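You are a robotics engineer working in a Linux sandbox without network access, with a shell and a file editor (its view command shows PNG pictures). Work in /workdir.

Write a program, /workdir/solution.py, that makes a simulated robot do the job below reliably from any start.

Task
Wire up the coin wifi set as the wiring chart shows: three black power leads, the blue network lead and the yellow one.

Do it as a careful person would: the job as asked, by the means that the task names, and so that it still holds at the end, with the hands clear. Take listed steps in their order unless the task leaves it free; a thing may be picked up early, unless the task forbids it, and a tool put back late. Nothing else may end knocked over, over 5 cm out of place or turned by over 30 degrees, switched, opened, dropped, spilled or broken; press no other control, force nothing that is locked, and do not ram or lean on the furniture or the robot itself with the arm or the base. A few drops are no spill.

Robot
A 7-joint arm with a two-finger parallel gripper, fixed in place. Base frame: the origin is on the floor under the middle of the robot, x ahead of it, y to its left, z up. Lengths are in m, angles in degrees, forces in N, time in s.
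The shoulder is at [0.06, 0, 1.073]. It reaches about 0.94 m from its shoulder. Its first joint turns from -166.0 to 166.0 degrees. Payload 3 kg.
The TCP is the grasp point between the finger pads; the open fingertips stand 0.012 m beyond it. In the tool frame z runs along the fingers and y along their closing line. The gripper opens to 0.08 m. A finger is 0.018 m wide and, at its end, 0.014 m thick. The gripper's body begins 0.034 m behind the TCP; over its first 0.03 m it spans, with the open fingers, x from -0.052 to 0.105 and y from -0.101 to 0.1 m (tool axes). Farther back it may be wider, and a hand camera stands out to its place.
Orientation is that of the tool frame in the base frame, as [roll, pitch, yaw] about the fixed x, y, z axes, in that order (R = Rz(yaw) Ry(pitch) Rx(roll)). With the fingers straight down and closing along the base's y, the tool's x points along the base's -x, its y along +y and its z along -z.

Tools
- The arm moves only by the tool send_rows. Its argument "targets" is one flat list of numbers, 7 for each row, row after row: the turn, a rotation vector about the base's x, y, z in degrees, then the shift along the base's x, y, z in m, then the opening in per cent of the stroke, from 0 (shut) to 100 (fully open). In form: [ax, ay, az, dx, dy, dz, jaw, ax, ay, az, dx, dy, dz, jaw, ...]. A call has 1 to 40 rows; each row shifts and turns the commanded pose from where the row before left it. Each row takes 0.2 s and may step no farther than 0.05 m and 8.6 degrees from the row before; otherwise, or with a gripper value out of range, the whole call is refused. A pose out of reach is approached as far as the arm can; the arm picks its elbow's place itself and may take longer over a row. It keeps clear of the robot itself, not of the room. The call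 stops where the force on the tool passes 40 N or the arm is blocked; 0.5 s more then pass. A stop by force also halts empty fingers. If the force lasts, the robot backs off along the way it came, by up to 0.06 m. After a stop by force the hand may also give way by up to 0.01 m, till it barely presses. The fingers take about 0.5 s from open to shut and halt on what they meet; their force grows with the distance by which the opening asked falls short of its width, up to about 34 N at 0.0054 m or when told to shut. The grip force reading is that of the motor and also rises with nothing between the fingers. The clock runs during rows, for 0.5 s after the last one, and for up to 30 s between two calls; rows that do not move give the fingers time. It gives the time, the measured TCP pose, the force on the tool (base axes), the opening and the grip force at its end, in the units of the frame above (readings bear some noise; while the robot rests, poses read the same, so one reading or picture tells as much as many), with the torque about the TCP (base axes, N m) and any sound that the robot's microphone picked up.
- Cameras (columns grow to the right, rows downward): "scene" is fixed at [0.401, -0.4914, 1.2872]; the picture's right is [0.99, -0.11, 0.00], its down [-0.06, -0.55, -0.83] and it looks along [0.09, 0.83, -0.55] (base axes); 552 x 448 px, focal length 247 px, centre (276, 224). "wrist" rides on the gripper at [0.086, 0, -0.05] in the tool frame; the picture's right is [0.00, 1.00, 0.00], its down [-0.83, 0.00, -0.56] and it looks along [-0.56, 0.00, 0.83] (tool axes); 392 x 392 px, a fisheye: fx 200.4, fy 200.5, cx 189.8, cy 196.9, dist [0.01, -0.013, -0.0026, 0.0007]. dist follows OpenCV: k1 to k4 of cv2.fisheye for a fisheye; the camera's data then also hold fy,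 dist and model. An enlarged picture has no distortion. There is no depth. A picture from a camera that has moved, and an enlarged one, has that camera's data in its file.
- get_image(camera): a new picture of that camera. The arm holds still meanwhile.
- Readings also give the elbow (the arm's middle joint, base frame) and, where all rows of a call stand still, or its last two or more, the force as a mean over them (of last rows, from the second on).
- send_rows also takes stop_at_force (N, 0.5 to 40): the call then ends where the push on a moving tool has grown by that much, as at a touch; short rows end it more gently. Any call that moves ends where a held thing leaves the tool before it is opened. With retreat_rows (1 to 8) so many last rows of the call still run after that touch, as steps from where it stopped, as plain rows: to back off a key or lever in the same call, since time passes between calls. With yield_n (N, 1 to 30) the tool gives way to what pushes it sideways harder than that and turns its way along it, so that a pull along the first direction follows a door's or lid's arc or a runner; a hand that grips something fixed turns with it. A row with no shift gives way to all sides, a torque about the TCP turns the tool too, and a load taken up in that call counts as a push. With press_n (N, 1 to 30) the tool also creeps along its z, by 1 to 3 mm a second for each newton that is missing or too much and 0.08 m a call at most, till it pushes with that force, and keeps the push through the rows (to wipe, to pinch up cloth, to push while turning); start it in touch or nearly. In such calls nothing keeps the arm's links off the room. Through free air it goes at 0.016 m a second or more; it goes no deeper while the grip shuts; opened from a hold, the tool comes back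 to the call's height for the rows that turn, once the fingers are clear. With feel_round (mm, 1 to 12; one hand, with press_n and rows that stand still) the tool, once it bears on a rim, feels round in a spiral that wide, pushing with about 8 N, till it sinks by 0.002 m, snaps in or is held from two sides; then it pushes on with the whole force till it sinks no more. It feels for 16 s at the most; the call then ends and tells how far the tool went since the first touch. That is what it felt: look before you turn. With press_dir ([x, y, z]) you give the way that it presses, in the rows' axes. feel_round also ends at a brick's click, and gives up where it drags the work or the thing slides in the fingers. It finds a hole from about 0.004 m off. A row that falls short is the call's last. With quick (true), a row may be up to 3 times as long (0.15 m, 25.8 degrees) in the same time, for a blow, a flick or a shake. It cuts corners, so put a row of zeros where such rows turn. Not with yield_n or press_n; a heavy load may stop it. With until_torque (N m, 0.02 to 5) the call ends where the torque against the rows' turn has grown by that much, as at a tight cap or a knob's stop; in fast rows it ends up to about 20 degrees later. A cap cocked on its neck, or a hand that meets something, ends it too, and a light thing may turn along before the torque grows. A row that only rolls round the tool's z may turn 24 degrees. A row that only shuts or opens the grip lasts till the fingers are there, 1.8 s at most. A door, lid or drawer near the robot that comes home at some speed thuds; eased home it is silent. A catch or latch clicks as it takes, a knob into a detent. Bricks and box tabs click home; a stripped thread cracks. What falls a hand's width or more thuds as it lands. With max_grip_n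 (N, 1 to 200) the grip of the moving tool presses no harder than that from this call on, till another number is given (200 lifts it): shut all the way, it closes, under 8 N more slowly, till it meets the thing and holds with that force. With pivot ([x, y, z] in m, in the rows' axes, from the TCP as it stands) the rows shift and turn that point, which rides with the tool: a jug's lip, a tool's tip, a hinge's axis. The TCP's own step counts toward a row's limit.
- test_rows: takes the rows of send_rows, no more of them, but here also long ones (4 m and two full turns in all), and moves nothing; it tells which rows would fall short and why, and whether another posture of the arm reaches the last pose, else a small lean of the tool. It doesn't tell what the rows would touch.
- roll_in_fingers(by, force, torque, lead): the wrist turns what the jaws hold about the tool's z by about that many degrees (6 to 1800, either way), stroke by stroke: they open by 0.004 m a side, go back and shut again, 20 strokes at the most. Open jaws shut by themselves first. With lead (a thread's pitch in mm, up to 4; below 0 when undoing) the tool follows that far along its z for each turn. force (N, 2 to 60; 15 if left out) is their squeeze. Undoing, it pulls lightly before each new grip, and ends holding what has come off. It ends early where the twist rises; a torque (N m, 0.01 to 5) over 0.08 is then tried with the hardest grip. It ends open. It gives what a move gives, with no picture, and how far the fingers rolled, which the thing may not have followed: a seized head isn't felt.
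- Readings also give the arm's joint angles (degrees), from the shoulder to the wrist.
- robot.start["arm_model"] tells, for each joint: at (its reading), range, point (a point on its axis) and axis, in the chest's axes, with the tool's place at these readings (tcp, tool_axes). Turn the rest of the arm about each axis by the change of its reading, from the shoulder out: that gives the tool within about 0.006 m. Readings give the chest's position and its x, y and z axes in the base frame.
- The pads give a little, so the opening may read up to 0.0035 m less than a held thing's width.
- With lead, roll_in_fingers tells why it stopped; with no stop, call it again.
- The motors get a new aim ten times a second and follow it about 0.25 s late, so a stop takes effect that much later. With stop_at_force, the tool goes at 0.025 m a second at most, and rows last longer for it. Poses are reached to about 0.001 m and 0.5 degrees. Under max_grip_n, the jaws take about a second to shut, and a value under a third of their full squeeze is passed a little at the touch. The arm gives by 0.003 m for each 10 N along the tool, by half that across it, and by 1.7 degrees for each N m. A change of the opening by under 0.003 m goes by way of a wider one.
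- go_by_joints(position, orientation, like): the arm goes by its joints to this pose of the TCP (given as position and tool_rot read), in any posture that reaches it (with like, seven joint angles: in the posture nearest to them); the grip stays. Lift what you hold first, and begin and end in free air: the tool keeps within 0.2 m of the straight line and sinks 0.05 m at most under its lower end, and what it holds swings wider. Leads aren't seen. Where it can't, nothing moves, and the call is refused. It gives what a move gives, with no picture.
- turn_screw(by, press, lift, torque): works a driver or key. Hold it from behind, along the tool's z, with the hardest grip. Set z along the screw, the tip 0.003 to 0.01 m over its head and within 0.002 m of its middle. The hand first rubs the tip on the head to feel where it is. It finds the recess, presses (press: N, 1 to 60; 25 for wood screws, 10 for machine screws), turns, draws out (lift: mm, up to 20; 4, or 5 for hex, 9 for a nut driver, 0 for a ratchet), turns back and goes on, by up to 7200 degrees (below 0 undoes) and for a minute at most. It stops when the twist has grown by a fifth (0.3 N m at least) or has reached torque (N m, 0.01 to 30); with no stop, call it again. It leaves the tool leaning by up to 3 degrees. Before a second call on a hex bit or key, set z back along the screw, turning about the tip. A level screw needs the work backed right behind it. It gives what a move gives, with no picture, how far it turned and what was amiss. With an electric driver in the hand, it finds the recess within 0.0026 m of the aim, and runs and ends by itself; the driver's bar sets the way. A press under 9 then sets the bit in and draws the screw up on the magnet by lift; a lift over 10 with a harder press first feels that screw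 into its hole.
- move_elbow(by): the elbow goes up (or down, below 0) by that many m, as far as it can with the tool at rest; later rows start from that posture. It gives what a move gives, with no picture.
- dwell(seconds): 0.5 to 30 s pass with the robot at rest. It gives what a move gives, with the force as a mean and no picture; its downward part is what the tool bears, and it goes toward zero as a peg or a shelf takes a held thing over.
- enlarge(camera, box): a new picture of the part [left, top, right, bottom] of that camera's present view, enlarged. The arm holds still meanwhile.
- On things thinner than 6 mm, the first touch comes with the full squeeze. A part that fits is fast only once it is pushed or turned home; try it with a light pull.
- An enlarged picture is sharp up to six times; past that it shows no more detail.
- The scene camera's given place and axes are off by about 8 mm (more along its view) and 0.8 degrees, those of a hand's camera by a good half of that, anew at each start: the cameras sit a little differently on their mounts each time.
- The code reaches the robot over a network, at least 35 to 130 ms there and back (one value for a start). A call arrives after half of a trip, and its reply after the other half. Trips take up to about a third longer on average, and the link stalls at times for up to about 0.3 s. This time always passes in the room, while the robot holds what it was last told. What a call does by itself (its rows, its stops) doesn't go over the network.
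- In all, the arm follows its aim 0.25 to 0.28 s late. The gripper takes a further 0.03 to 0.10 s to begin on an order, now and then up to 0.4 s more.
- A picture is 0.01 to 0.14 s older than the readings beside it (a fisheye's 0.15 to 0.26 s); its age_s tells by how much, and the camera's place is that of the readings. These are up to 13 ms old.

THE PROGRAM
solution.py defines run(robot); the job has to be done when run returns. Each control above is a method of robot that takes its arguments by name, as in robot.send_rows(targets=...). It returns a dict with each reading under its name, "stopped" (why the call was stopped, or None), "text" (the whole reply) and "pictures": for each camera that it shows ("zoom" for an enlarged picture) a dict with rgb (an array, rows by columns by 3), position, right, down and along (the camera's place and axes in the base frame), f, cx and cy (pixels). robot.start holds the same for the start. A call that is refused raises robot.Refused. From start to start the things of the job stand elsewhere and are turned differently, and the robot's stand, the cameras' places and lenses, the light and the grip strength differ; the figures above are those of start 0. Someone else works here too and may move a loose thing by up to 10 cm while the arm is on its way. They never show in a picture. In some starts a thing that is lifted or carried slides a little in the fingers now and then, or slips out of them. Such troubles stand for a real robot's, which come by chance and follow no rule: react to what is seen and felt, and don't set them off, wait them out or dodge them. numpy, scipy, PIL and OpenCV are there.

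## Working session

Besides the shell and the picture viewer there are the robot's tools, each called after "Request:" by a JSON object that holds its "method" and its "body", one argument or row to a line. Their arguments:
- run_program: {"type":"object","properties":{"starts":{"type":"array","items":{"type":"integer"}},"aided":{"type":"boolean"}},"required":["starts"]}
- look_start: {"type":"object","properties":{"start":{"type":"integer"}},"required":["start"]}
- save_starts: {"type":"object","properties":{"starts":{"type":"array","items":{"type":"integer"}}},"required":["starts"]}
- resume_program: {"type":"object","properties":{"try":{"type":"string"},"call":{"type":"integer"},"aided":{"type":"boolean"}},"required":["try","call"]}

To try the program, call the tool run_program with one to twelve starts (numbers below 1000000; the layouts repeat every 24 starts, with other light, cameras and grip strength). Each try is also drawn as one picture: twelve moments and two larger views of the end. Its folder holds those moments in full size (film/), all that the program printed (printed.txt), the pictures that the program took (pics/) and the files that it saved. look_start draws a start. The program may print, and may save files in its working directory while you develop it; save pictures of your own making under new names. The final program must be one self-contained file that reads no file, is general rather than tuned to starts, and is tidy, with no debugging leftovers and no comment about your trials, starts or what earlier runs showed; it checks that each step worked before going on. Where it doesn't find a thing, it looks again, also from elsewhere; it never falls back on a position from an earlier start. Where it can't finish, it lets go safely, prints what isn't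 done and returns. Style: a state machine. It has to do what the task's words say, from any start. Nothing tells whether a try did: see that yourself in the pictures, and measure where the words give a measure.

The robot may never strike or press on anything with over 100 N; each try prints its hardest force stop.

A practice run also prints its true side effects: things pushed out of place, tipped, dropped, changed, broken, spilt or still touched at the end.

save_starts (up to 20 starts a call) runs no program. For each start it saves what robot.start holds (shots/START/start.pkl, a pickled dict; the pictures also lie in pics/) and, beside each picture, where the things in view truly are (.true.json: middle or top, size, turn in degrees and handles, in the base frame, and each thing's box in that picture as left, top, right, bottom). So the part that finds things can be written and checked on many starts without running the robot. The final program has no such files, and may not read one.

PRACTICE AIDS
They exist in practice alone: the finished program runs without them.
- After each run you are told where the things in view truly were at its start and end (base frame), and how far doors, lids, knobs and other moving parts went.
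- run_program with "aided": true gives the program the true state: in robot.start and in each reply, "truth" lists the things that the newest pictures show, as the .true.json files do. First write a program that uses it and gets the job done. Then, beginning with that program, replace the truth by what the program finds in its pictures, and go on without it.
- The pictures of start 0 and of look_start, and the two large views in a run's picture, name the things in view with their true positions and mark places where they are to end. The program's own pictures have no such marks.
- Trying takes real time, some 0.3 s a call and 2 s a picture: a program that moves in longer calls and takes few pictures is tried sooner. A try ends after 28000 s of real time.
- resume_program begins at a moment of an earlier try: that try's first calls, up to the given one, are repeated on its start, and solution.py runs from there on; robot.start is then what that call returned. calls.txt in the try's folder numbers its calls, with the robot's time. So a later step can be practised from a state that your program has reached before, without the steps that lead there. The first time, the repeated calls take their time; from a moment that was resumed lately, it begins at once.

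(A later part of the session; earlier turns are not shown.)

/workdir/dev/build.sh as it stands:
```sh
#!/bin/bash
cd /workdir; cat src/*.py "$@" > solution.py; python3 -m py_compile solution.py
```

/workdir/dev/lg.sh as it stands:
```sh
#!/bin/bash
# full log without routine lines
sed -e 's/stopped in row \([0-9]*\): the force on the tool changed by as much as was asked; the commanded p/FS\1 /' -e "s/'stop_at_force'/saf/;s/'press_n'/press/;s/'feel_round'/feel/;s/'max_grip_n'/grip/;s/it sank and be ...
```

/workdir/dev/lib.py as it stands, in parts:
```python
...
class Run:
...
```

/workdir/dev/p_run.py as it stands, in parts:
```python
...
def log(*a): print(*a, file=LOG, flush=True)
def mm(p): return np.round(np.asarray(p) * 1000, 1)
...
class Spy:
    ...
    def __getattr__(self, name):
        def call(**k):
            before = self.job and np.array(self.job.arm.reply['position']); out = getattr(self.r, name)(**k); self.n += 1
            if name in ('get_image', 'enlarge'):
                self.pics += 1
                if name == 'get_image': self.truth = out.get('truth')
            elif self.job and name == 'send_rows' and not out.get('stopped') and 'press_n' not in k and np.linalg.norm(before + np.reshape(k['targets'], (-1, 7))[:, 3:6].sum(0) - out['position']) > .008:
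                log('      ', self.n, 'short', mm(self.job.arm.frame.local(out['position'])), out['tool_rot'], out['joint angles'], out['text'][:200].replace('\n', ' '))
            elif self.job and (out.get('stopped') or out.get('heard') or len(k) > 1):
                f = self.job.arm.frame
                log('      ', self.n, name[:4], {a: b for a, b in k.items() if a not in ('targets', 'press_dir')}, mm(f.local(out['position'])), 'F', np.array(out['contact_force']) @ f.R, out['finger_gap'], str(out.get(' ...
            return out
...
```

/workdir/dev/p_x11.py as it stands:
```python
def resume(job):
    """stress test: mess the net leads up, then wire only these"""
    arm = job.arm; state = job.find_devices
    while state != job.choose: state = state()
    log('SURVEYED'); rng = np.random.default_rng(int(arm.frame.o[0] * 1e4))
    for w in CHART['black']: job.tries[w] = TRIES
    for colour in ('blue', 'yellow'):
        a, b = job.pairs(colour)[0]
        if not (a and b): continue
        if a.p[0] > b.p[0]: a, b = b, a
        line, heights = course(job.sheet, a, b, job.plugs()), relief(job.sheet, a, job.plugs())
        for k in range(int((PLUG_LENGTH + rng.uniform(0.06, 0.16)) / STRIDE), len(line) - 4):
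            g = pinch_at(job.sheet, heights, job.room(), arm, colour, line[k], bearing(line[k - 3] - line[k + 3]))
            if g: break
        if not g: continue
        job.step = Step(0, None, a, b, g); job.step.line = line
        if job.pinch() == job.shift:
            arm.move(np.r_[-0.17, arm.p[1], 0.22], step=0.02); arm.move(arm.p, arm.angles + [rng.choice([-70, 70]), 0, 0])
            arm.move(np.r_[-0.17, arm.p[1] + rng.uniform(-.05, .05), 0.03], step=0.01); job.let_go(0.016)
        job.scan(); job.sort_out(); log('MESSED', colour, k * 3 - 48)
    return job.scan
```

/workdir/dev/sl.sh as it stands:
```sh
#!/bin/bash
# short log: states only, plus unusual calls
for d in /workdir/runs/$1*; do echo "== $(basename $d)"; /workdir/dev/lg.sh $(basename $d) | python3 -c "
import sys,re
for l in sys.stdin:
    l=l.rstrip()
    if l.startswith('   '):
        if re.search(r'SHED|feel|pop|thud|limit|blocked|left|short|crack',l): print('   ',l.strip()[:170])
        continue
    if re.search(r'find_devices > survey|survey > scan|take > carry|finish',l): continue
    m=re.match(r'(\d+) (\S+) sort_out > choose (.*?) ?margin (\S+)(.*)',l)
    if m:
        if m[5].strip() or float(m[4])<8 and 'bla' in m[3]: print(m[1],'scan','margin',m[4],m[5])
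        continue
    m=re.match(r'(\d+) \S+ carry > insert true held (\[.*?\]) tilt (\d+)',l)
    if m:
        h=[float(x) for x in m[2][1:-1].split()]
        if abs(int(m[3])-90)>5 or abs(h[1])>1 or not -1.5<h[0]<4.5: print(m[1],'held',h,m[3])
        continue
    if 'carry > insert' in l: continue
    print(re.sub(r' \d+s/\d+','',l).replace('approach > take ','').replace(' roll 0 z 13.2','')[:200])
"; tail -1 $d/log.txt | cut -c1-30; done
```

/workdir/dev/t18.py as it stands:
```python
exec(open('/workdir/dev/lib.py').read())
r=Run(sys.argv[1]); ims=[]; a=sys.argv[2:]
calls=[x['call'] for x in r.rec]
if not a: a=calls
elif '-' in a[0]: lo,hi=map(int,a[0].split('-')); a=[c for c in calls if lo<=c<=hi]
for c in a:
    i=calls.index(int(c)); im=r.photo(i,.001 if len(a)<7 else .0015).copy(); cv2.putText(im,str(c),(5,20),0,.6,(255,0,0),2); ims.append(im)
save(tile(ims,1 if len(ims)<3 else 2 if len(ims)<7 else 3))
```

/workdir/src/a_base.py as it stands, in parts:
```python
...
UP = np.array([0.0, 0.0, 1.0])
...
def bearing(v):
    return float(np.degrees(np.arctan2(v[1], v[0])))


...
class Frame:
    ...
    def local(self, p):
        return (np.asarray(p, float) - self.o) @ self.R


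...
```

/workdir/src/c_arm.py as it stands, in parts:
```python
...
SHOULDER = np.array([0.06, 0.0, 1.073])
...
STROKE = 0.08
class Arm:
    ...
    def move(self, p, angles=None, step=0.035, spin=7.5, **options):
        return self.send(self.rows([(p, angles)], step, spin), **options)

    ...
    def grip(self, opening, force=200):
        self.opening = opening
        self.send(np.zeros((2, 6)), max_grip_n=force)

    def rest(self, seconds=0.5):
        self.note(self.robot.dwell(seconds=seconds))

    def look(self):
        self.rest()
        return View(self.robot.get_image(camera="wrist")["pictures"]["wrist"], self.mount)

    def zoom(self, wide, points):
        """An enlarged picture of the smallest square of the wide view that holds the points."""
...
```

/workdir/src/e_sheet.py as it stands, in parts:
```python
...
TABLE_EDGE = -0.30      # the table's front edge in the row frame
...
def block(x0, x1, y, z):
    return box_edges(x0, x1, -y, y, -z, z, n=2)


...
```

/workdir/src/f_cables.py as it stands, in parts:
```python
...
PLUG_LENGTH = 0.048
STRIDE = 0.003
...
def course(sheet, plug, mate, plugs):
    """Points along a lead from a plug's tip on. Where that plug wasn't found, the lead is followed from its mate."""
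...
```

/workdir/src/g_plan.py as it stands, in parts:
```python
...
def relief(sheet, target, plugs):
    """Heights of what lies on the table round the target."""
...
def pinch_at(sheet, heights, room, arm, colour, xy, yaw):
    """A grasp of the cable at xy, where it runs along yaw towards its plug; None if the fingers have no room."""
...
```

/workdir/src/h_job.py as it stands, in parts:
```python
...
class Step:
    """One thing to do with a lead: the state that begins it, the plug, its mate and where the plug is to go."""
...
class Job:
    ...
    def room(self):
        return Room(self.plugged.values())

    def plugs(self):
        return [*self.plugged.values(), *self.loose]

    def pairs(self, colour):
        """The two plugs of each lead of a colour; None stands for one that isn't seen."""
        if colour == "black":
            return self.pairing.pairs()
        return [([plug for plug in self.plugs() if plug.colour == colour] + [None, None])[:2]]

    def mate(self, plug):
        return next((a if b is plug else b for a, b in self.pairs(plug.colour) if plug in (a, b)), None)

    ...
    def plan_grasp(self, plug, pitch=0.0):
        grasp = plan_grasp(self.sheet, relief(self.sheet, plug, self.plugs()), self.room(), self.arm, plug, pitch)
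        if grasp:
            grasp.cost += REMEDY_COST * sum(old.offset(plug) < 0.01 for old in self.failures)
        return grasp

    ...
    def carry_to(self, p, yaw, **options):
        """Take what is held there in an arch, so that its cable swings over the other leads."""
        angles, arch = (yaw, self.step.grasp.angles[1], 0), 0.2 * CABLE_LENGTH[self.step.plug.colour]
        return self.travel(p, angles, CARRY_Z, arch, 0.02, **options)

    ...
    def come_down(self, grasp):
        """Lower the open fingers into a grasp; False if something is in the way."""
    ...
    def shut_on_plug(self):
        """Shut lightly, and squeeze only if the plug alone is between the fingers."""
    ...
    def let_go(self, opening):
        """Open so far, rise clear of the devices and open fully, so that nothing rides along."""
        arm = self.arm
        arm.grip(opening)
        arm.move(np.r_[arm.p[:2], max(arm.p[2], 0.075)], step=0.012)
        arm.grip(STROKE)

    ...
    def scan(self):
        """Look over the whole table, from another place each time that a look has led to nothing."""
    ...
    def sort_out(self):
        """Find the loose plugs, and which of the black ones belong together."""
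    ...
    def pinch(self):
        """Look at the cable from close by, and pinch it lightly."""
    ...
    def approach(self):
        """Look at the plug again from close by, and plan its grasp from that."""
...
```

```bash
cd /workdir && dev/sl.sh 026_start35 | cut -c1-230; dev/sl.sh 026_start42 | cut -c1-230
```

```text
== 026_start35
48 bla(-52,266,-68|0.69) -> modem 9 V cost 2.6  roll 8 z 16.8
88 bla(-56,127,74|0.71) -> aerial 24 V cost 2.6  roll -8 z 16.8
128 bla(-93,255,-83|0.65) -> hub 9 V cost 1.5  roll 4 z 15.5
167 bla(-154,80,-104|0.72) -> hub 5 V cost 0.0  roll 0 z 13.6
205 bla(-89,136,73|0.67) -> hub 24 V cost 1.5  roll -4 z 15.5
247 bla(-194,102,-88|0.64) -> timer 5 V cost 0.0  roll 0 z 13.6
291 brush > scan blu(-170,293,-95|0.93) way [-0. -0.  0.] 0.045
317 brush > scan blu(-170,292,-95|0.91) way [-0. -0.  0.] 0.045
    340 send {press: 2.5} [-200.4  299.5   24. ] F [ 0.7 -0.4  2.3] 0.0259 stopped in row 3: the force on the tool passed its limit at 40 N (the readings are from af
343 brush > scan blu(-201,300,-101|0.67) way [-0. -0.  0.] 0.045
361 blu(-169,291,-94|0.89) -> modem LAN cost 3.3  roll 0 z 16.6
    372 short [-169.   289.3   96.7] [179.9, 32.7, 130.7] [146.6, 42.6, -63.0, 131.3, 16.9, 52.7, 118.9] clock: 460.5 position: [0.1872, 0.4342, 0.8371] tool_rot: [179.9, 32.
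    373 short [-168.8  289.5  106. ] [179.8, 32.7, 130.8] [147.7, 41.6, -64.4, 131.4, 16.0, 53.5, 119.1] clock: 461.6 position: [0.1872, 0.4345, 0.8464] tool_rot: [179.8, 32.
    374 short [-168.9  289.4  105.9] [179.9, 32.7, 130.7] [147.7, 41.6, -64.4, 131.4, 16.1, 53.5, 119.0] clock: 462.5 position: [0.1872, 0.4344, 0.8463] tool_rot: [179.9, 32.
    SHED [-168.9  289.4  105.9] [-94.3  32.7   0.1]
    386 send {press: 18, feel: 4} [-10.4 389.9  35.9] F [ 0.2  0.6 -1.8] 0.0142 stopped in row 10: sank  snap
409 blu(-202,296,-93|0.52) -> timer NET IN cost 2.7  roll 0 z 16.6
    420 short [-201.3  294.9   90.3] [-179.7, 27.8, 131.4] [151.2, 37.8, -64.0, 137.7, 19.7, 47.6, 118.8] clock: 520.4 position: [0.1604, 0.4153, 0.8307] tool_rot: [-179.7, 2
    422 short [-201.1  294.7  129.7] [179.9, 28.1, 131.2] [158.6, 35.8, -72.7, 138.1, 17.1, 52.3, 119.0] clock: 523.6 position: [0.1607, 0.4153, 0.8701] tool_rot: [179.9, 28.
    SHED [-201.1  294.7  129.7] [-93.8  28.1   0.1]
    424 short [-188.3  267.9  163. ] [-179.5, 25.8, 140.4] [163.4, 22.6, -82.3, 142.8, 0.2, 47.6, 118.6] clock: 526.5 position: [0.1887, 0.4055, 0.9034] tool_rot: [-179.5, 25
    426 short [-186.8  265.3  164.3] [-179.2, 25.4, 141.3] [163.5, 21.3, -83.0, 143.1, -1.2, 47.2, 118.4] clock: 528.4 position: [0.1916, 0.4047, 0.9047] tool_rot: [-179.2, 2
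    428 short [-184.9  264.4  166.4] [-179.3, 25.4, 141.7] [163.6, 20.5, -83.4, 143.1, -2.6, 47.2, 118.8] clock: 530.3 position: [0.1936, 0.4054, 0.9068] tool_rot: [-179.3, 2
429 carry > lay_down
    430 short [-184.3  263.7  166.2] [-179.0, 25.0, 141.9] [163.4, 20.1, -83.5, 143.1, -2.5, 47.1, 118.4] clock: 532.1 position: [0.1945, 0.4053, 0.9066] tool_rot: [-179.0, 2
    432 short [-184.4  263.8  166.2] [-179.5, 24.8, 141.1] [163.9, 20.1, -83.9, 143.3, -2.3, 46.7, 118.9] clock: 534.0 position: [0.1944, 0.4053, 0.9066] tool_rot: [-179.5, 2
    434 short [-184.6  263.8  167.3] [-179.1, 24.1, 140.9] [163.9, 19.6, -84.2, 143.2, -2.0, 47.1, 118.7] clock: 536.0 position: [0.1942, 0.4052, 0.9077] tool_rot: [-179.1, 2
442 lay_down > scan to blu(-250,240,-101|-1.13) at [-185.4  263.6]
460 blu(-184,252,-83|0.85) -> timer NET IN cost 0.0  roll 0 z 13.6
    470 short [-183.4  254.7  101.7] [-179.7, 38.4, 142.3] [151.2, 38.5, -65.4, 139.8, 3.8, 45.3, 118.7] clock: 592.2 position: [0.2015, 0.3996, 0.8421] tool_rot: [-179.7, 38
    472 short [-183.5  254.6  129.3] [180.0, 38.8, 142.1] [155.9, 36.2, -71.1, 140.2, 1.4, 48.5, 118.9] clock: 595.0 position: [0.2015, 0.3995, 0.8697] tool_rot: [180.0, 38.8
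    SHED [-183.5  254.6  129.4] [-82.9  38.8   0. ]
    474 short [-170.1  226.   166.6] [-179.8, 34.8, 151.7] [163.4, 21.9, -85.3, 146.2, -17.1, 43.1, 118.7] clock: 597.9 position: [0.2312, 0.3887, 0.907] tool_rot: [-179.8, 3
    476 short [-168.9  224.1  167.5] [-179.7, 34.3, 152.3] [163.8, 21.4, -86.1, 146.5, -17.4, 42.6, 118.0] clock: 599.8 position: [0.2334, 0.3882, 0.9079] tool_rot: [-179.7, 
    478 short [-167.3  222.9  168.7] [-179.7, 34.3, 152.7] [163.7, 20.6, -86.4, 146.4, -18.8, 42.6, 118.3] clock: 601.7 position: [0.2354, 0.3885, 0.9091] tool_rot: [-179.7, 
479 carry > lay_down
    480 short [-167.7  223.7  168.8] [-179.6, 33.8, 152.3] [163.6, 20.3, -86.3, 146.2, -18.4, 42.9, 118.3] clock: 603.6 position: [0.2345, 0.3888, 0.9092] tool_rot: [-179.6, 
    482 short [-168.   224.3  169.2] [-179.4, 33.3, 152.5] [163.9, 19.8, -86.8, 146.2, -18.3, 43.0, 118.0] clock: 605.5 position: [0.2339, 0.389, 0.9096] tool_rot: [-179.4, 3
    484 short [-168.2  224.9  169. ] [-179.2, 32.9, 152.0] [163.6, 19.5, -86.6, 146.1, -17.9, 43.3, 118.1] clock: 607.4 position: [0.2333, 0.3893, 0.9094] tool_rot: [-179.2, 
492 lay_down > scan to blu(-240,240,-94|-0.69) at [-168.3  223.7]
506 scan margin 19.2  SIDE [[-165.1, 207.3]]
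    515 send {press: 2.5} [-171.   223.2   12. ] F [-0.7  0.1  0.8] 0.0342 stopped in row 4: the force on the tool passed its limit at 40 N (the readings are from af
    516 send {grip: 200} [-173.4  222.8   12.2] F [-0.1 -0.2  0.2] 0.0393 stopped in row 1: the force on the tool passed its limit at 42 N (the readings are from af
518 brush > scan blu(-167,210,-72|0.80) way [ 21.8 -66.5   0. ] 0.045
531 scan margin 19.2  SIDE [[-165.1, 207.3]]
    540 send {press: 2.5} [-169.3  217.4   12. ] F [-0.2  0.5  0. ] 0.0388 stopped in row 5: the force on the tool passed its limit at 40 N (the readings are from af
543 brush > scan blu(-167,210,-73|0.81) way [ 20.9 -66.8   0. ] 0.045
556 scan margin 19.2  SIDE [[-165.1, 207.3]]
556 choose > unplug
    564 send {} [-49.  391.3  32.2] F [-0.6  0.4 -0.3] 0.0139  pop
564 unplug > hoist
571 hoist > carry landing blu(-210,-40,-99|-0.59)
576 held [7.6, 0.2, -6.6] 95
    578 send {press: 18, feel: 4} [-18.3 390.1  31.9] F [ 0.4 -0.   0.9] 0.0139 stopped in row 10: sank  snap
596 scan margin 19.2  SIDE [[-160.2, 87.8]]
    605 send {press: 2.5} [-158.7  102.3   11.9] F [-0.4 -1.9  3.7] 0.0345 stopped in row 4: the force on the tool passed its limit at 40 N (the readings are from af
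608 brush > scan blu(-161,89,-100|0.93) way [-12.7 -68.8   0. ] 0.045
621 scan margin 19.2  SIDE [[-160.2, 87.8]]
    627 send {press: 2.5} [-157.9  113.6   12. ] F [0.4 0.7 0.7] 0.0254 stopped in row 3: the force on the tool passed its limit at 40 N (the readings are from af
630 brush > scan blu(-161,89,-100|0.93) way [-12.2 -68.9   0. ] 0.045
643 scan margin 19.2  SIDE [[-160.2, 87.8]]
    652 send {press: 2.5} [-158.   109.6   11.6] F [-1.5 -0.8  3.3] 0.0298 stopped in row 3: the force on the tool passed its limit at 40 N (the readings are from af
655 brush > scan blu(-161,89,-100|0.92) way [-12.2 -68.9   0. ] 0.045
668 sort_out > None blu(-161,89,-100|0.93) yel(-112,31,78|0.93) yel(-73,22,79|0.92)  margin 19.2 SIDE [[-160.2, 87.8]]
668 862s/951 sort_out > None b
== 026_start42
49 bla(-141,7,86|0.52) -> aerial 24 V cost 0.0  roll 0 z 13.6
    70 send {press: 18, feel: 4} [ -14.6 -232.7   33.5] F [-0.4 -0.1  0. ] 0.0106 stopped in row 10: sank  snap
92 bla(-103,122,-98|0.69) -> hub 9 V cost 0.1  roll 0 z 13.6
131 bla(-63,116,-98|0.69) -> modem 9 V cost 1.6  PITCH 5 roll 4 z 15.9
    SHED [-99.6 118.4 121.2] [-97.5  55.    0.1]
173 bla(-185,-52,62|0.44) -> hub 24 V cost 0.0  roll 0 z 13.6
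211 bla(-206,97,-94|0.65) -> hub 5 V cost 0.0  roll 0 z 13.6
253 bla(-242,102,-102|0.61) -> timer 5 V cost 0.4  roll 0 z 13.6
303 brush > scan blu(-123,165,-58|0.94) way [ 0. -0.  0.] 0.045
328 brush > scan blu(-116,165,-55|0.97) way [ 0. -0.  0.] 0.045
352 brush > scan blu(-112,194,-42|0.95) way [ 0. -0.  0.] 0.045
369 blu(-117,159,-57|0.97) -> modem LAN cost 4.7  roll 8 z 19.0
    SHED [-118.2  157.4  120.7] [-56.3  55.2   0.1]
    392 send {press: 18, feel: 4} [-11.3 390.2  41. ] F [-2.   1.1  0.8] 0.0138 stopped in row 10: sank  snap
410 choose > unplug
    420 send {} [-50.5 390.   31.5] F [0.1 0.4 0.6] 0.0142  pop
420 unplug > hoist
427 hoist > carry landing blu(-210,-40,-99|-0.60)
435 held [6.3, -0.1, -6.0] 88
454 scan margin 16.7  SIDE [[-170.1, 151.0]]
458 yel(-97,-14,100|0.86) -> None cost 1.5  roll -4 z 15.5
468 take > lay_down gap 0.0142 held [ 2.6  0.  -9.2]
473 lay_down > scan to yel(-190,-60,132|-0.77) at [-189.4  -61.1]
486 scan margin 16.7  SIDE [[-170.1, 151.0]]
490 blu(-170,151,-65|0.73) -> timer NET IN cost 3.7  roll 0 z 16.6
499 take > scan gap 0.0796 held [ 2.6  0.  -9.2]
512 scan margin 16.7  SIDE [[-163.0, 149.6]]
524 brush > scan blu(-165,151,-54|0.47) way [ 0. -0.  0.] 0.045
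537 scan margin 16.7  SIDE [[-163.0, 149.6]]
541 blu(-164,150,-55|0.47) -> timer NET IN cost 0.0  roll 0 z 13.6
554 take > lay_down gap 0.011 held [  1.2   0.  -14.6]
555 lay_down > tip_over to blu(-210,130,-64|-0.26) at [-210.   131.4]
562 tip_over > scan at [-232.1  119.5   74.6] [-64.5  -0.1  25. ]
576 scan margin 16.7  SIDE [[-203.3, 126.3]]
580 blu(-203,127,-52|0.71) -> timer NET IN cost 0.0  roll 0 z 13.6
593 take > lay_down gap 0.0104 held [  2.5   0.  -14.7]
594 lay_down > tip_over to blu(-170,160,-43|-0.20) at [-169.9  160.9]
601 tip_over > scan at [-153.2  178.4   75.2] [-42.9  -0.2 -25.2]
614 scan margin 16.7  SIDE [[-159.4, 171.5]]
618 blu(-161,171,-40|0.78) -> timer NET IN cost 2.9  roll 0 z 16.6
    SHED [-161.7  172.5  112.6] [-40.2  48.1   0. ]
632 take > lay_down gap 0.0109 held [  1.6   0.  -14.4]
633 lay_down > tip_over to blu(-200,130,-51|-0.27) at [-199.8  130.1]
640 tip_over > scan at [-219.4  115.5   75.2] [-50.8  -0.1  24.8]
654 scan margin 16.7  SIDE [[-213.2, 119.2]]
658 blu(-215,119,-64|0.72) -> timer NET IN cost 0.0  roll 0 z 13.6
671 take > lay_down gap 0.0107 held [  2.2   0.  -14.4]
672 lay_down > tip_over to blu(-240,90,-72|-0.38) at [-240.6   89.6]
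679 tip_over > scan at [-237.2   91.5   74.1] [-72.    0.2 -25. ]
692 sort_out > None blu(-246,87,-80|0.70) yel(-58,-8,95|0.88) yel(-192,-59,134|0.76)  margin 16.7 SIDE [[-244.3, 86.7]]
692 870s/1038 sort_out > None 
```

```bash
cd /workdir && dev/sl.sh 026_start37 | cut -c1-230; dev/sl.sh 026_start34 | cut -c1-230
```

```text
== 026_start37
48 bla(-114,265,-104|0.60) -> hub 5 V cost 0.3  roll 0 z 13.6
55 take > hoist gap 0.0108 held [ 2.   0.  -7.5]
    58 send {saf: 5} [-172.5  266.5  615.6] F [-0.2 -2.2 -0.8] 0.0109  thud, thud, thud
63 hoist > carry landing bla(-130,-180,-89|-2.09)
92 scan margin 6.5  MISSING
96 pinch > choose bla(-193,113,113|0.62) s 18 at [-175.9   71.1] gap 0.0139
101 pinch > choose bla(-175,117,133|0.46) s 45 at [-126.5   63.8] gap 0.0139
111 pinch > shift bla(-175,117,133|0.46) s 66 at [-112.2   48.3] gap 0.0036
117 shift > scan to bla(-230,70,140|-0.31) at [-160.8   12.6]
130 scan margin 11.9  MISSING
134 bla(-191,111,120|0.53) -> aerial 24 V cost 0.0  roll 0 z 13.6
    SHED [-190.1  108.9  120.4] [119.9  55.2   0. ]
173 scan margin 0.0  MISSING
177 bla(-178,-208,-120|0.42) -> timer 5 V cost 0.0  roll 0 z 13.6
214 scan margin 0.0  MISSING
214 choose > scan
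227 scan margin 0.0  RAISED [([-323.9, 20.6, -77.2], 15)] MISSING
238 pinch > shift bla(-104,241,0|0.00) s 18 at [-105.3  198.7] gap 0.0036
243 shift > scan to bla(-230,170,140|-0.73) at [-107.4  169.5]
256 scan margin 0.0  RAISED [([-16.2, 272.9, 25.8], 90)] MISSING
256 choose > scan
269 scan margin 0.0  RAISED [([-16.2, 272.9, 25.8], 90), ([-323.9, 20.6, -77.2], 15)] MISSING
269 choose > unplug
    276 send {} [ -49.1 -232.6   31.3] F [ 0.1 -0.1 -0.2] 0.0108  pop
276 unplug > hoist
279 hoist > lay_down landing bla(-140,130,90|-1.45)
285 lay_down > scan to bla(-190,-160,34|-0.22) at [-189.6 -159.8]
298 scan margin 0.0  MISSING
298 choose > scan
311 scan margin 0.0  MISSING
315 blu(-153,215,-95|0.94) -> modem LAN cost 0.0  roll 0 z 13.6
331 held [4.9, 0.1, -8.1] 94
    333 send {press: 18, feel: 4} [-18.3 390.1  33.3] F [0.9 0.2 0.3] 0.0138 stopped in row 10: sank  snap
351 scan margin 0.0  MISSING
351 choose > scan
364 scan margin 0.0  MISSING
368 blu(-192,232,-73|0.95) -> timer NET IN cost 0.0  roll 0 z 13.6
    390 send {press: 18, feel: 4} [-16.5  -0.3  33.4] F [ 4.9 -0.6 -0.6] 0.014 stopped in row 10: sank  snap
408 scan margin 0.0  RAISED [([-16.3, 59.4, 26.8], 88), ([-323.2, 123.1, -11.2], 58)] MISSING
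408 choose > scan
421 scan margin 0.0  RAISED [([-16.3, 59.4, 26.8], 88), ([-323.2, 123.1, -11.2], 58)] MISSING
425 yel(-76,147,110|0.94) -> timer NET OUT cost 2.1  roll -4 z 17.2
    SHED [-99.4 144.6 120.5] [109.7  54.9  -0.1]
433 take > hoist gap 0.014 held [  1.5   0.  -11.1]
440 hoist > carry landing yel(-130,-310,-88|-1.22)
    448 send {press: 18, feel: 4} [-15.6 -60.4  36.9] F [-1.6  0.7  1.8] 0.0139 stopped in row 9: sank i snap
467 scan margin 0.0  SIDE [[-130.2, -256.7]] RAISED [([-16.3, 59.4, 25.8], 89), ([-323.2, 123.1, -11.2], 58)] MISSING
467 choose > scan
480 scan margin 0.0  SIDE [[-130.2, -256.7]] RAISED [([-16.3, 59.4, 25.8], 89), ([-323.2, 123.1, -11.2], 58)] MISSING
484 yel(-130,-256,-64|0.52) -> aerial LAN cost 0.0  roll 0 z 13.6
496 take > lay_down gap 0.0112 held [  1.8   0.  -13.8]
497 lay_down > tip_over to yel(-160,-290,-76|-0.50) at [-160.  -290.5]
504 tip_over > scan at [-183.9 -295.3   75.7] [-76.4   0.   25. ]
518 scan margin 0.0  SIDE [[-177.6, -294.1]] RAISED [([-16.3, 59.4, 25.8], 89), ([-323.2, 123.1, -11.2], 58)] MISSING
518 choose > scan
531 scan margin 0.0  SIDE [[-177.6, -294.1]] RAISED [([-16.3, 59.4, 25.8], 89), ([-323.2, 123.1, -11.2], 58)] MISSING
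535 yel(-177,-293,-92|0.54) -> aerial LAN cost 0.0  roll 0 z 13.6
548 take > lay_down gap 0.0105 held [  2.7   0.  -14.8]
549 lay_down > tip_over to yel(-130,-290,-78|-0.39) at [-129.4 -290.2]
556 tip_over > scan at [-127.9 -288.6   74.4] [-77.8  -0.  -25. ]
569 scan margin 0.0  SIDE [[-136.6, -295.5]] RAISED [([-16.3, 59.4, 25.8], 89), ([-323.2, 123.1, -11.2], 58)] MISSING
569 choose > scan
582 scan margin 0.0  SIDE [[-136.6, -295.5]] RAISED [([-16.3, 59.4, 25.8], 89), ([-323.2, 123.1, -11.2], 58)] MISSING
586 yel(-136,-294,-81|0.54) -> aerial LAN cost 0.0  roll 0 z 13.6
599 take > lay_down gap 0.0106 held [  2.3   0.  -14.9]
600 lay_down > tip_over to yel(-180,-300,-94|-0.29) at [-179.6 -299.7]
607 tip_over > scan at [-205.4 -298.4   75.5] [-94.1   0.6  25.1]
621 scan margin 0.0  SIDE [[-188.2, -300.5]] RAISED [([-16.3, 59.4, 25.8], 89), ([-323.2, 123.1, -11.2], 58)] MISSING
621 choose > scan
634 scan margin 0.0  SIDE [[-188.2, -300.5]] RAISED [([-16.3, 59.4, 25.8], 89), ([-323.2, 123.1, -11.2], 58)] MISSING
638 yel(-188,-299,-99|0.53) -> aerial LAN cost 0.0  roll 0 z 13.6
650 take > lay_down gap 0.011 held [  1.4   0.  -14.9]
651 lay_down > tip_over to yel(-140,-300,-84|-0.25) at [-140.4 -300.3]
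658 tip_over > scan at [-115.6 -297.8   75.2] [-84.4  -0.2 -25.3]
671 sort_out > None yel(-131,-298,-86|0.46)  margin 0.0 SIDE [[-131.6, -300.5]] RAISED [([-16.3, 59.4, 25.8], 89), ([-323.2, 123.1, -11.2], 58)] MISSING
671 837s/998 sort_out > None y
== 026_start34
48 bla(-245,131,-60|0.54) -> hub 5 V cost 0.0  roll 0 z 13.6
90 bla(-141,130,95|0.64) -> aerial 24 V cost 0.0  roll 0 z 13.6
133 bla(-55,122,-76|0.70) -> modem 9 V cost 2.6  roll 8 z 16.8
143 take > hoist gap 0.0108 held [  1.4   0.  -11.5]
150 hoist > carry landing bla(-130,10,-89|-2.85)
179 scan margin 0.8  MISSING
183 bla(-151,73,-89|0.63) -> hub 9 V cost 0.0  roll 0 z 13.6
221 scan margin 1.9  MISPAIRED MISSING
221 choose > unplug
    231 send {} [-51.2 175.4  31.9] F [-0.3 -0.6  0.1] 0.0114  pop
231 unplug > lay_down
237 lay_down > scan to bla(-180,390,61|-1.48) at [-179.7  388.9]
251 scan margin 1.9  MISPAIRED MISSING
255 bla(-195,115,96|0.58) -> hub 24 V cost 0.0  roll 0 z 13.6
292 scan margin 1.9  MISPAIRED MISSING
296 bla(-178,400,39|0.58) -> timer 5 V cost 0.0  roll 0 z 13.6
314 held [1.8, -0.6, -5.2] 84
    316 send {press: 18, feel: 4} [-15.   60.1  32.6] F [0.2 1.1 0.3] 0.0111 stopped in row 10: sank  snap
334 scan margin 1.9  RAISED [([-298.7, 94.6, 10.0], 109)] MISSING
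334 choose > scan
347 scan margin 1.9  RAISED [([-298.7, 94.6, 10.0], 109)] MISSING
359 pinch > shift bla(-153,-3,0|0.00) s 18 at [-138.8   36.7] gap 0.0037
    365 send {grip: 200} [-189.1   57.6   74.9] F [ 0.1 -0.8  0.1] 0.08  thud
365 shift > scan to bla(-210,20,-118|-0.28) at [-189.1   57.6]
378 scan margin 1.9  MISSING
378 choose > scan
391 scan margin 1.9  MISSING
401 pinch > shift bla(-185,8,0|0.00) s 18 at [-165.6   45.8] gap 0.0034
407 shift > scan to bla(-230,30,-124|-0.19) at [-193.3   67.9]
420 scan margin 1.9  MISSING
420 choose > scan
433 scan margin 1.9  MISSING
445 pinch > shift bla(-191,10,0|0.00) s 39 at [-163.5   65.9] gap 0.0037
451 shift > scan to bla(-240,30,-122|-0.20) at [-180.2   81.8]
464 scan margin 1.6  MISSING
464 choose > scan
477 scan margin 1.1  MISSING
    485 send {grip: 200} [-153.2   85.4   12.5] F [ 0.8 -0.3  0.4] 0.0039 stopped in row 1: the force on the tool passed its limit at 40 N (the readings are from af
485 pinch > shift bla(-182,5,0|0.00) s 66 at [-153.5   85.4] gap 0.0039
491 shift > scan to bla(-230,10,-113|-0.23) at [-150.    96.7]
504 sort_out > None blu(-181,211,-89|0.90) blu(-84,127,-92|0.72) yel(-27,-60,16|0.88) yel(-30,-82,-24|0.85)  margin 0.5 MISSING
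504 635s/896 sort_out > None b
```

```bash
cd /workdir && python3 dev/t18.py 026_start42 280-470
```

```text
(no output)
```

View /workdir/v/a.png

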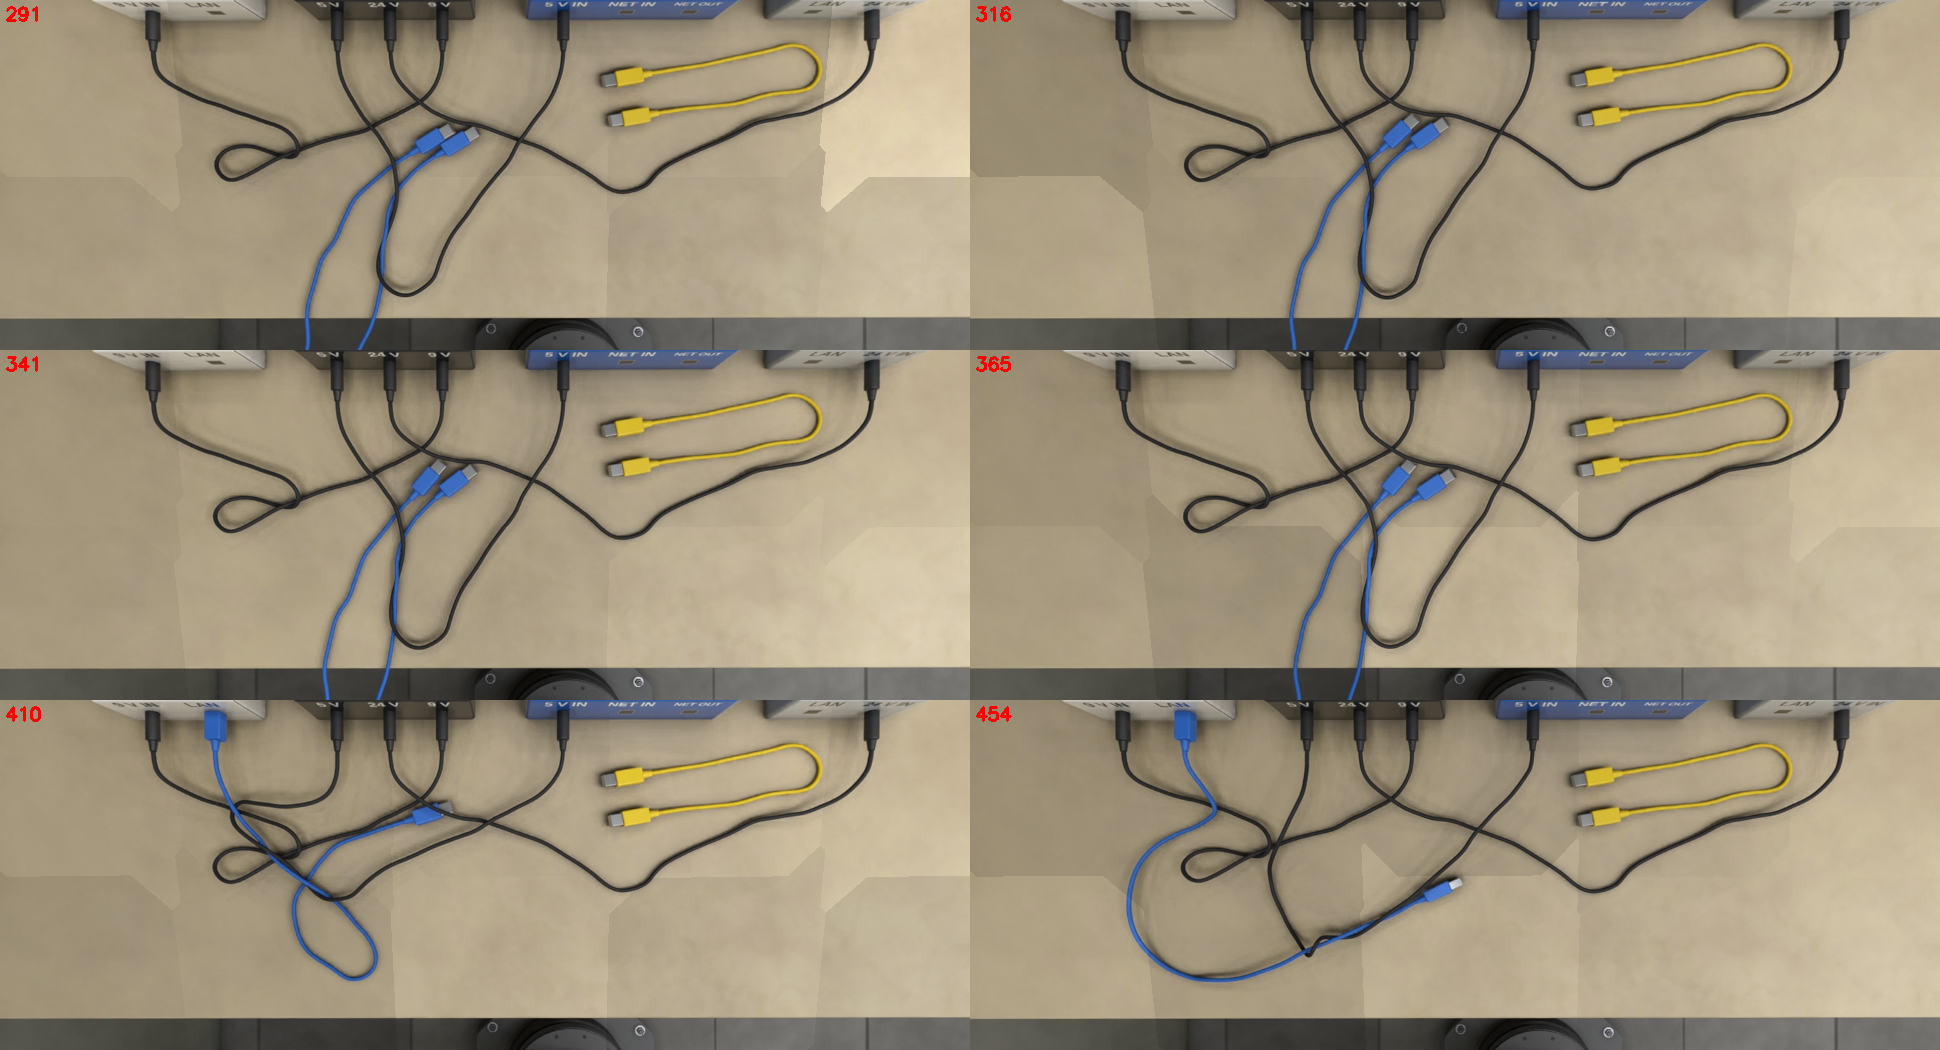

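```bash
cd /workdir && python3 dev/t18.py 026_start37 0-300 && cp v/a.png v/b.png && python3 dev/t18.py 026_start34 0-380
```

```text
(no output)
```

View /workdir/v/b.png

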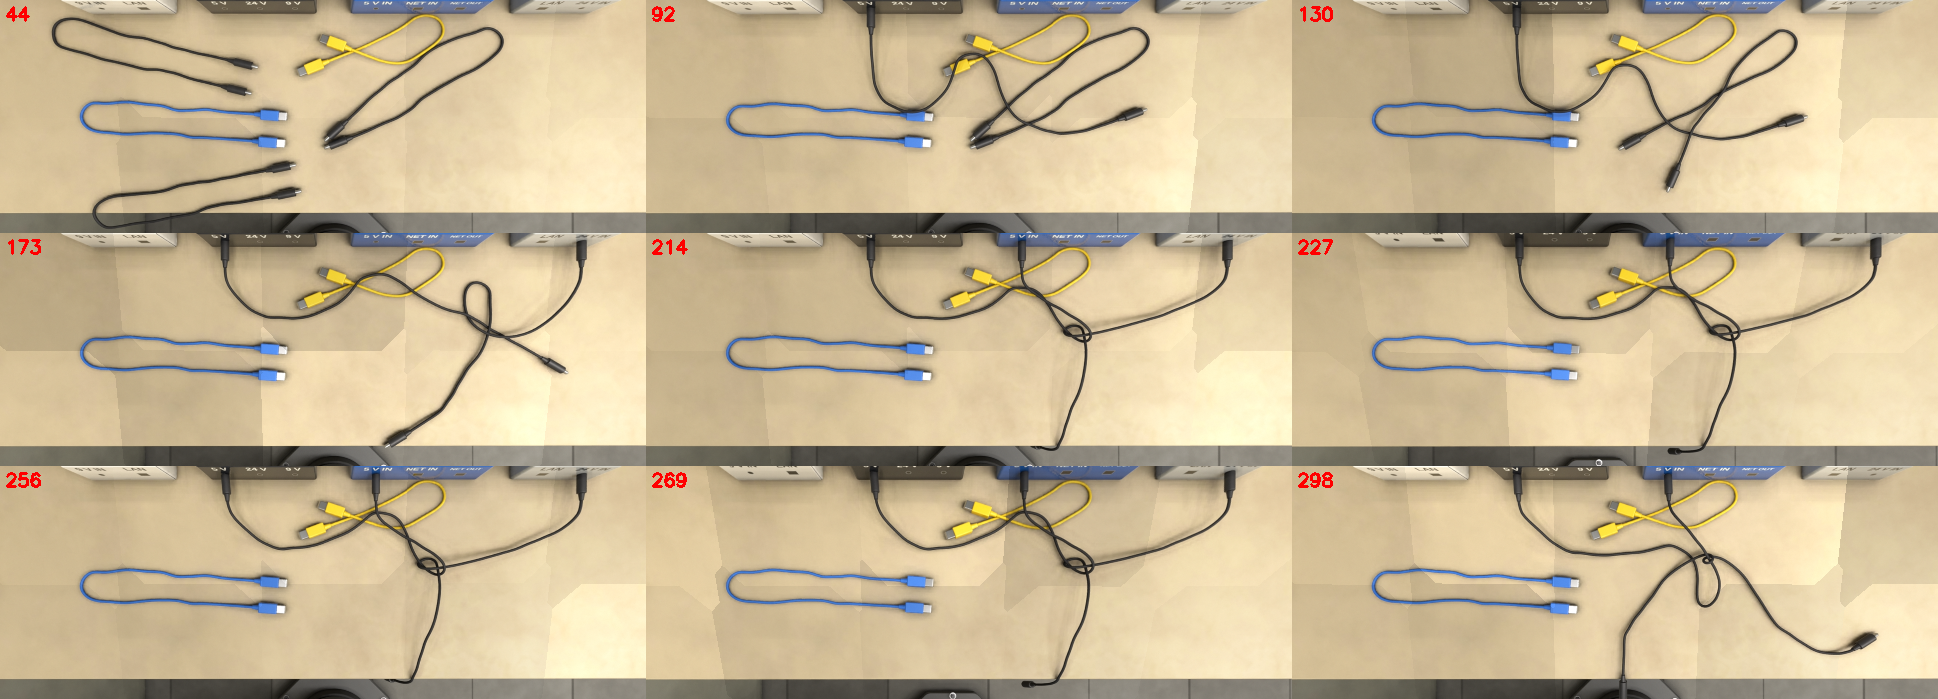

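View /workdir/v/a.png

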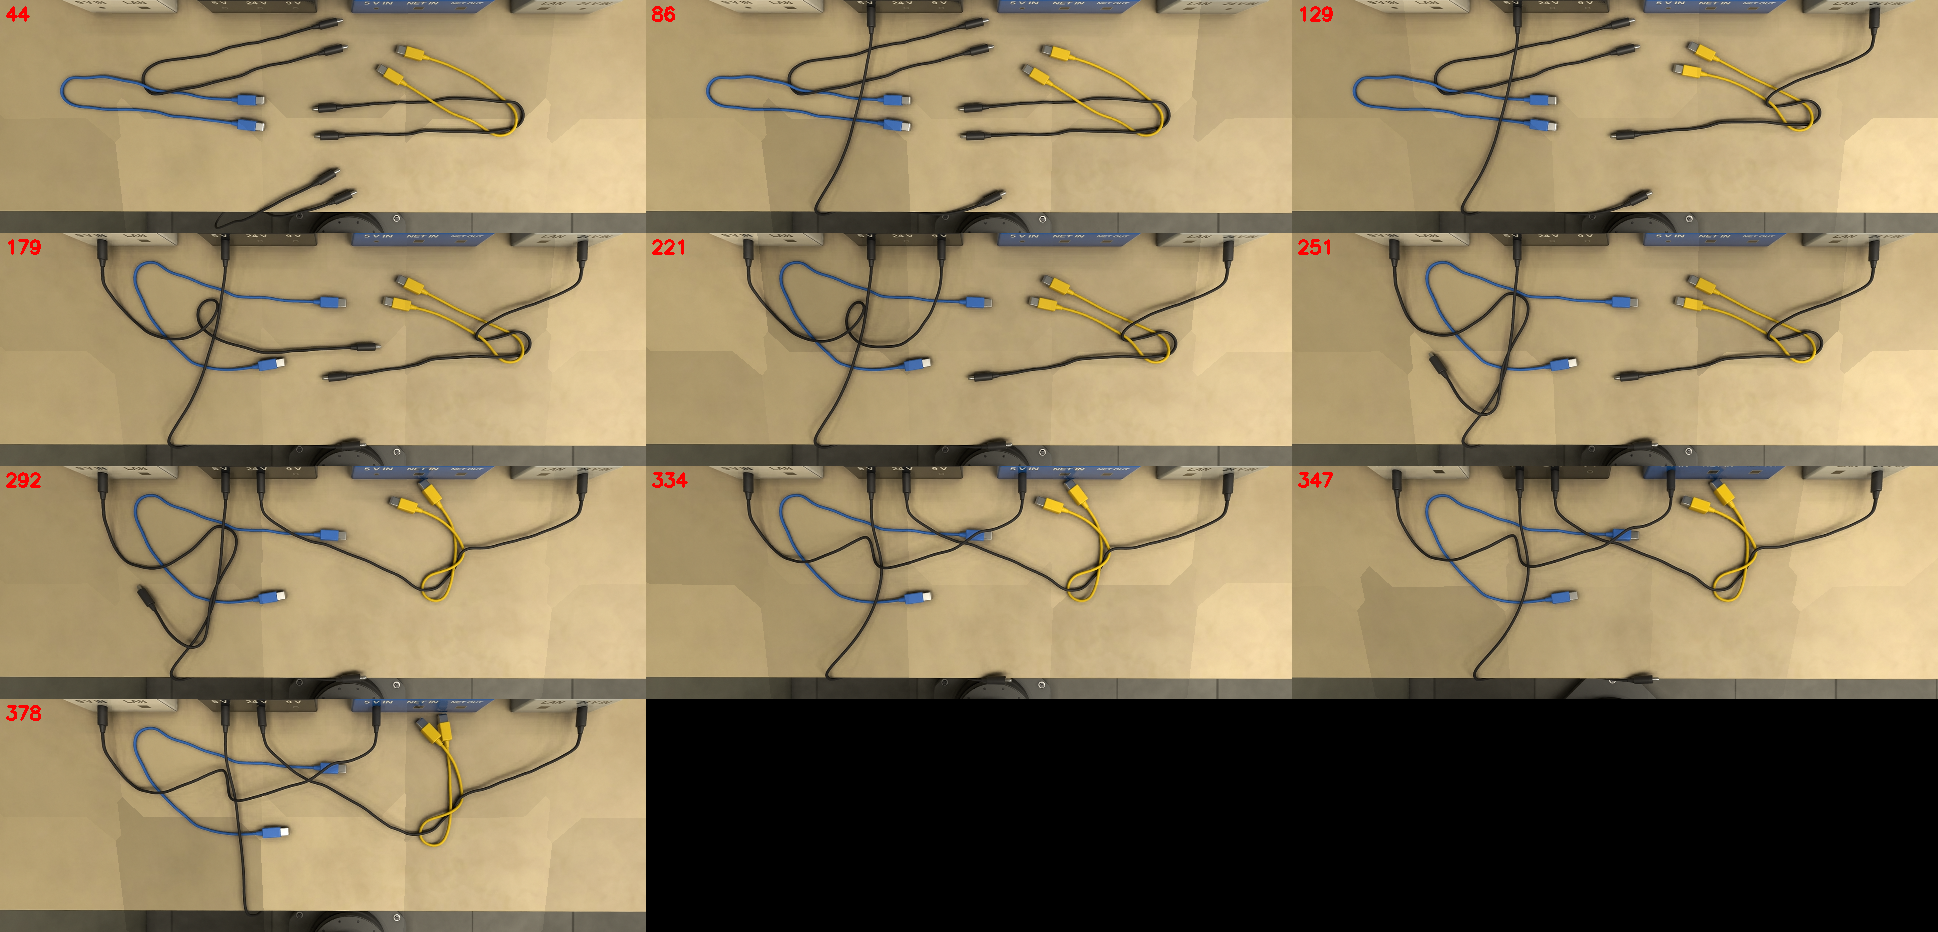

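```bash
cd /workdir && cat > /tmp/c.py <<'EOF'
exec(open('/workdir/dev/lib.py').read())
for n in ['026_start42','026_start37','026_start35','025_start26','025_start28','025_start32','025_start25','025_start30','025_start37']:
    r=Run(n); print(n); last=None
    for x in r.rec:
        T=[t for t in x['truth'] if 'network plug' in t['name'] and abs(t['centre'][2]-.747)<.006]
        o=[(t['name'][0],int(round(1000*(t['foot_top_z'][1]-t['foot_top_z'][0]))),int(round(1000*(t['centre'][2]-.74))),t['tilt']) for t in T]
        o=[a for a in o if a[2]>6 or a[1]>13]
        if o and o!=last: print('  ',x['call'],o)
        last=o
EOF
python3 /tmp/c.py
```

```text
026_start42
   454 [('b', 15, 7, 90)]
   512 [('b', 19, 9, 94)]
   576 [('b', 18, 9, 90)]
   614 [('b', 15, 7, 90)]
026_start37
   467 [('y', 15, 7, 90)]
   671 [('y', 16, 8, 90)]
026_start35
   163 [('b', 16, 7, 85)]
   243 [('b', 16, 7, 86)]
   305 [('b', 14, 6, 88)]
   506 [('b', 22, 9, 101)]
   531 [('b', 21, 9, 100)]
   596 [('b', 23, 9, 103)]
025_start26
   121 [('b', 15, 7, 87), ('y', 15, 7, 90), ('y', 17, 9, 90)]
   170 [('b', 17, 7, 83), ('y', 15, 7, 90), ('y', 15, 8, 90)]
   278 [('y', 15, 7, 90)]
   470 [('y', 17, 8, 90), ('y', 15, 7, 90)]
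025_start28
   119 [('b', 26, 10, 77), ('y', 16, 10, 94), ('y', 16, 7, 86)]
   161 [('b', 15, 8, 90), ('y', 16, 10, 94), ('y', 16, 7, 86)]
   204 [('b', 15, 7, 90), ('y', 16, 10, 94), ('y', 16, 7, 86)]
   385 [('y', 16, 10, 94), ('y', 16, 7, 86)]
   443 [('b', 20, 10, 95), ('y', 15, 10, 93), ('y', 17, 7, 84)]
   471 [('b', 20, 9, 94), ('y', 16, 10, 93), ('y', 16, 7, 85)]
025_start32
   118 [('b', 15, 8, 90), ('y', 19, 10, 90), ('y', 18, 8, 93)]
   162 [('y', 19, 10, 90), ('y', 18, 8, 93)]
   247 [('y', 19, 10, 90), ('y', 20, 9, 93)]
   302 [('y', 19, 9, 90), ('y', 20, 9, 93)]
   428 [('y', 18, 9, 90), ('y', 16, 8, 92)]
   465 [('y', 15, 8, 90), ('y', 13, 8, 92)]
   500 [('y', 15, 7, 90), ('y', 13, 8, 92)]
025_start25
025_start30
025_start37
```

```bash
cd /workdir && cat > dev/p_x12.py <<'EOF'

def truth_of(job, colour, p, tag, zoom=True):
    arm = job.arm; w = arm.look(); f = arm.frame
    T = [t for t in arm.robot.truth if 'plug' in t['name'] and colour in t['name']]
    if zoom: arm.zoom(w, np.array(p) + block(-.04, .04, .04, 0))
    if not T: log('TRUTH', tag, 'none'); return None
    t = min(T, key=lambda t: np.linalg.norm(f.local(t['centre']) - p))
    log('TRUTH', tag, 'pic', arm.robot.pics, mm(f.local(t['centre'])), 'tilt', t['tilt'], 'ext', round(1000 * (t['foot_top_z'][1] - t['foot_top_z'][0])))
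    return f.local(t['centre'])
def fetch(job, colour, near):
    arm = job.arm; job.scan(); job.sort_out()
    for plug in sorted((p for p in job.loose if p.colour == colour), key=lambda p: np.linalg.norm(p.p - near))[:1 if near[2] < .05 else 2]:
        g = job.plan_grasp(plug)
        if not g: continue
        job.step = Step(0, None, plug, job.mate(plug), g)
        if job.approach() != job.take: continue
        if job.come_down(job.step.grasp) and job.shut_on_plug():
            log('FETCHED', colour, arm.gap)
            arm.grip(0.022); arm.move(np.r_[arm.p[:2], 0.0205 if job.step.askew else 0.0185], step=0.003); arm.grip(0)
            arm.move(np.r_[arm.p[:2], 0.035], step=0.006)
            return plug
        job.let_go(0.024)
def edge_lay(job, plug, phi, yaw):
    arm = job.arm; s = arm.frame.local(SHOULDER)
    p = np.array([TABLE_EDGE + (0.035 if phi > 50 else 0.055), s[1] + (0.36 if plug.colour == 'blue' else -0.36), 0.06])
    job.carry_to(p, yaw)
    a = np.array([arm.angles[0], 0, -np.sign(yaw) * phi])
    ok = arm.move(p, a, spin=5); log('ROLLED', ok, arm.angles, arm.reply['joint angles'])
    if abs(arm.angles - a).max() > 4:
        arm.move(p, (a[0], 0, 0)); arm.move(np.r_[p[:2], 0.02], step=.002, stop_at_force=3); job.let_go(0.024); return p * [1, 1, 0]
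    arm.move(np.r_[p[:2], 0.035], a, step=0.003, stop_at_force=3)
    arm.move(np.r_[p[:2], 0.015], a, step=0.001, stop_at_force=2)
    c = arm.p + 0.014 * arm.R[:, 2]
    truth_of(job, plug.colour, c, f'down {phi} {yaw}')
    arm.move(arm.p + 0.003 * UP, a); arm.grip(arm.gap + 0.007)
    truth_of(job, plug.colour, c, 'opened')
    arm.move(arm.p - 0.02 * arm.R[:, 2], a, step=0.002)
    arm.move(arm.p + 0.03 * UP, a, step=0.01)
    arm.rest(2.0)
    c = truth_of(job, plug.colour, c, 'left')
    arm.move(np.r_[arm.p[:2], 0.1], (a[0], 0, 0)); arm.grip(STROKE)
    return c
def mess(job, colour, rng):
    arm = job.arm; a, b = job.pairs(colour)[0]
    if not (a and b): return
    if a.p[0] > b.p[0]: a, b = b, a
    line, heights = course(job.sheet, a, b, job.plugs()), relief(job.sheet, a, job.plugs())
    for k in range(int((PLUG_LENGTH + rng.uniform(0.06, 0.16)) / STRIDE), len(line) - 4):
        g = pinch_at(job.sheet, heights, job.room(), arm, colour, line[k], bearing(line[k - 3] - line[k + 3]))
        if g: break
    if not g: return
    job.step = Step(0, None, a, b, g); job.step.line = line
    if job.pinch() == job.shift:
        arm.move(np.r_[-0.17, arm.p[1], 0.22], step=0.02); arm.move(arm.p, arm.angles + [rng.choice([-70, 70]), 0, 0])
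        arm.move(np.r_[-0.17, arm.p[1] + rng.uniform(-.05, .05), 0.03], step=0.01); job.let_go(0.016)
    log('MESSED', colour, k * 3 - 48)
def resume(job):
    arm = job.arm; state = job.find_devices
    while state != job.choose: state = state()
    rng = np.random.default_rng(int(abs(arm.reply['contact_force'][0]) * 1e4 + arm.reply['clock'] * 100)); phi = int(rng.choice([45, 65]))
    log('SURVEYED', phi, arm.frame.local(SHOULDER))
    mess(job, 'blue', rng)
    for colour in ('yellow', 'blue'):
        near = np.array([-0.3, 0.1, 0.1]); yaw = 90 if colour == 'yellow' else -90
        for k in range(3):
            plug = fetch(job, colour, near)
            if not plug: break
            near = edge_lay(job, plug, phi, yaw if k < 2 else -yaw)
            if near is None: break
    job.scan(); job.sort_out()
    return job.finish
EOF
dev/build.sh dev/p_run.py dev/p_x12.py
```

```text
(no output)
```

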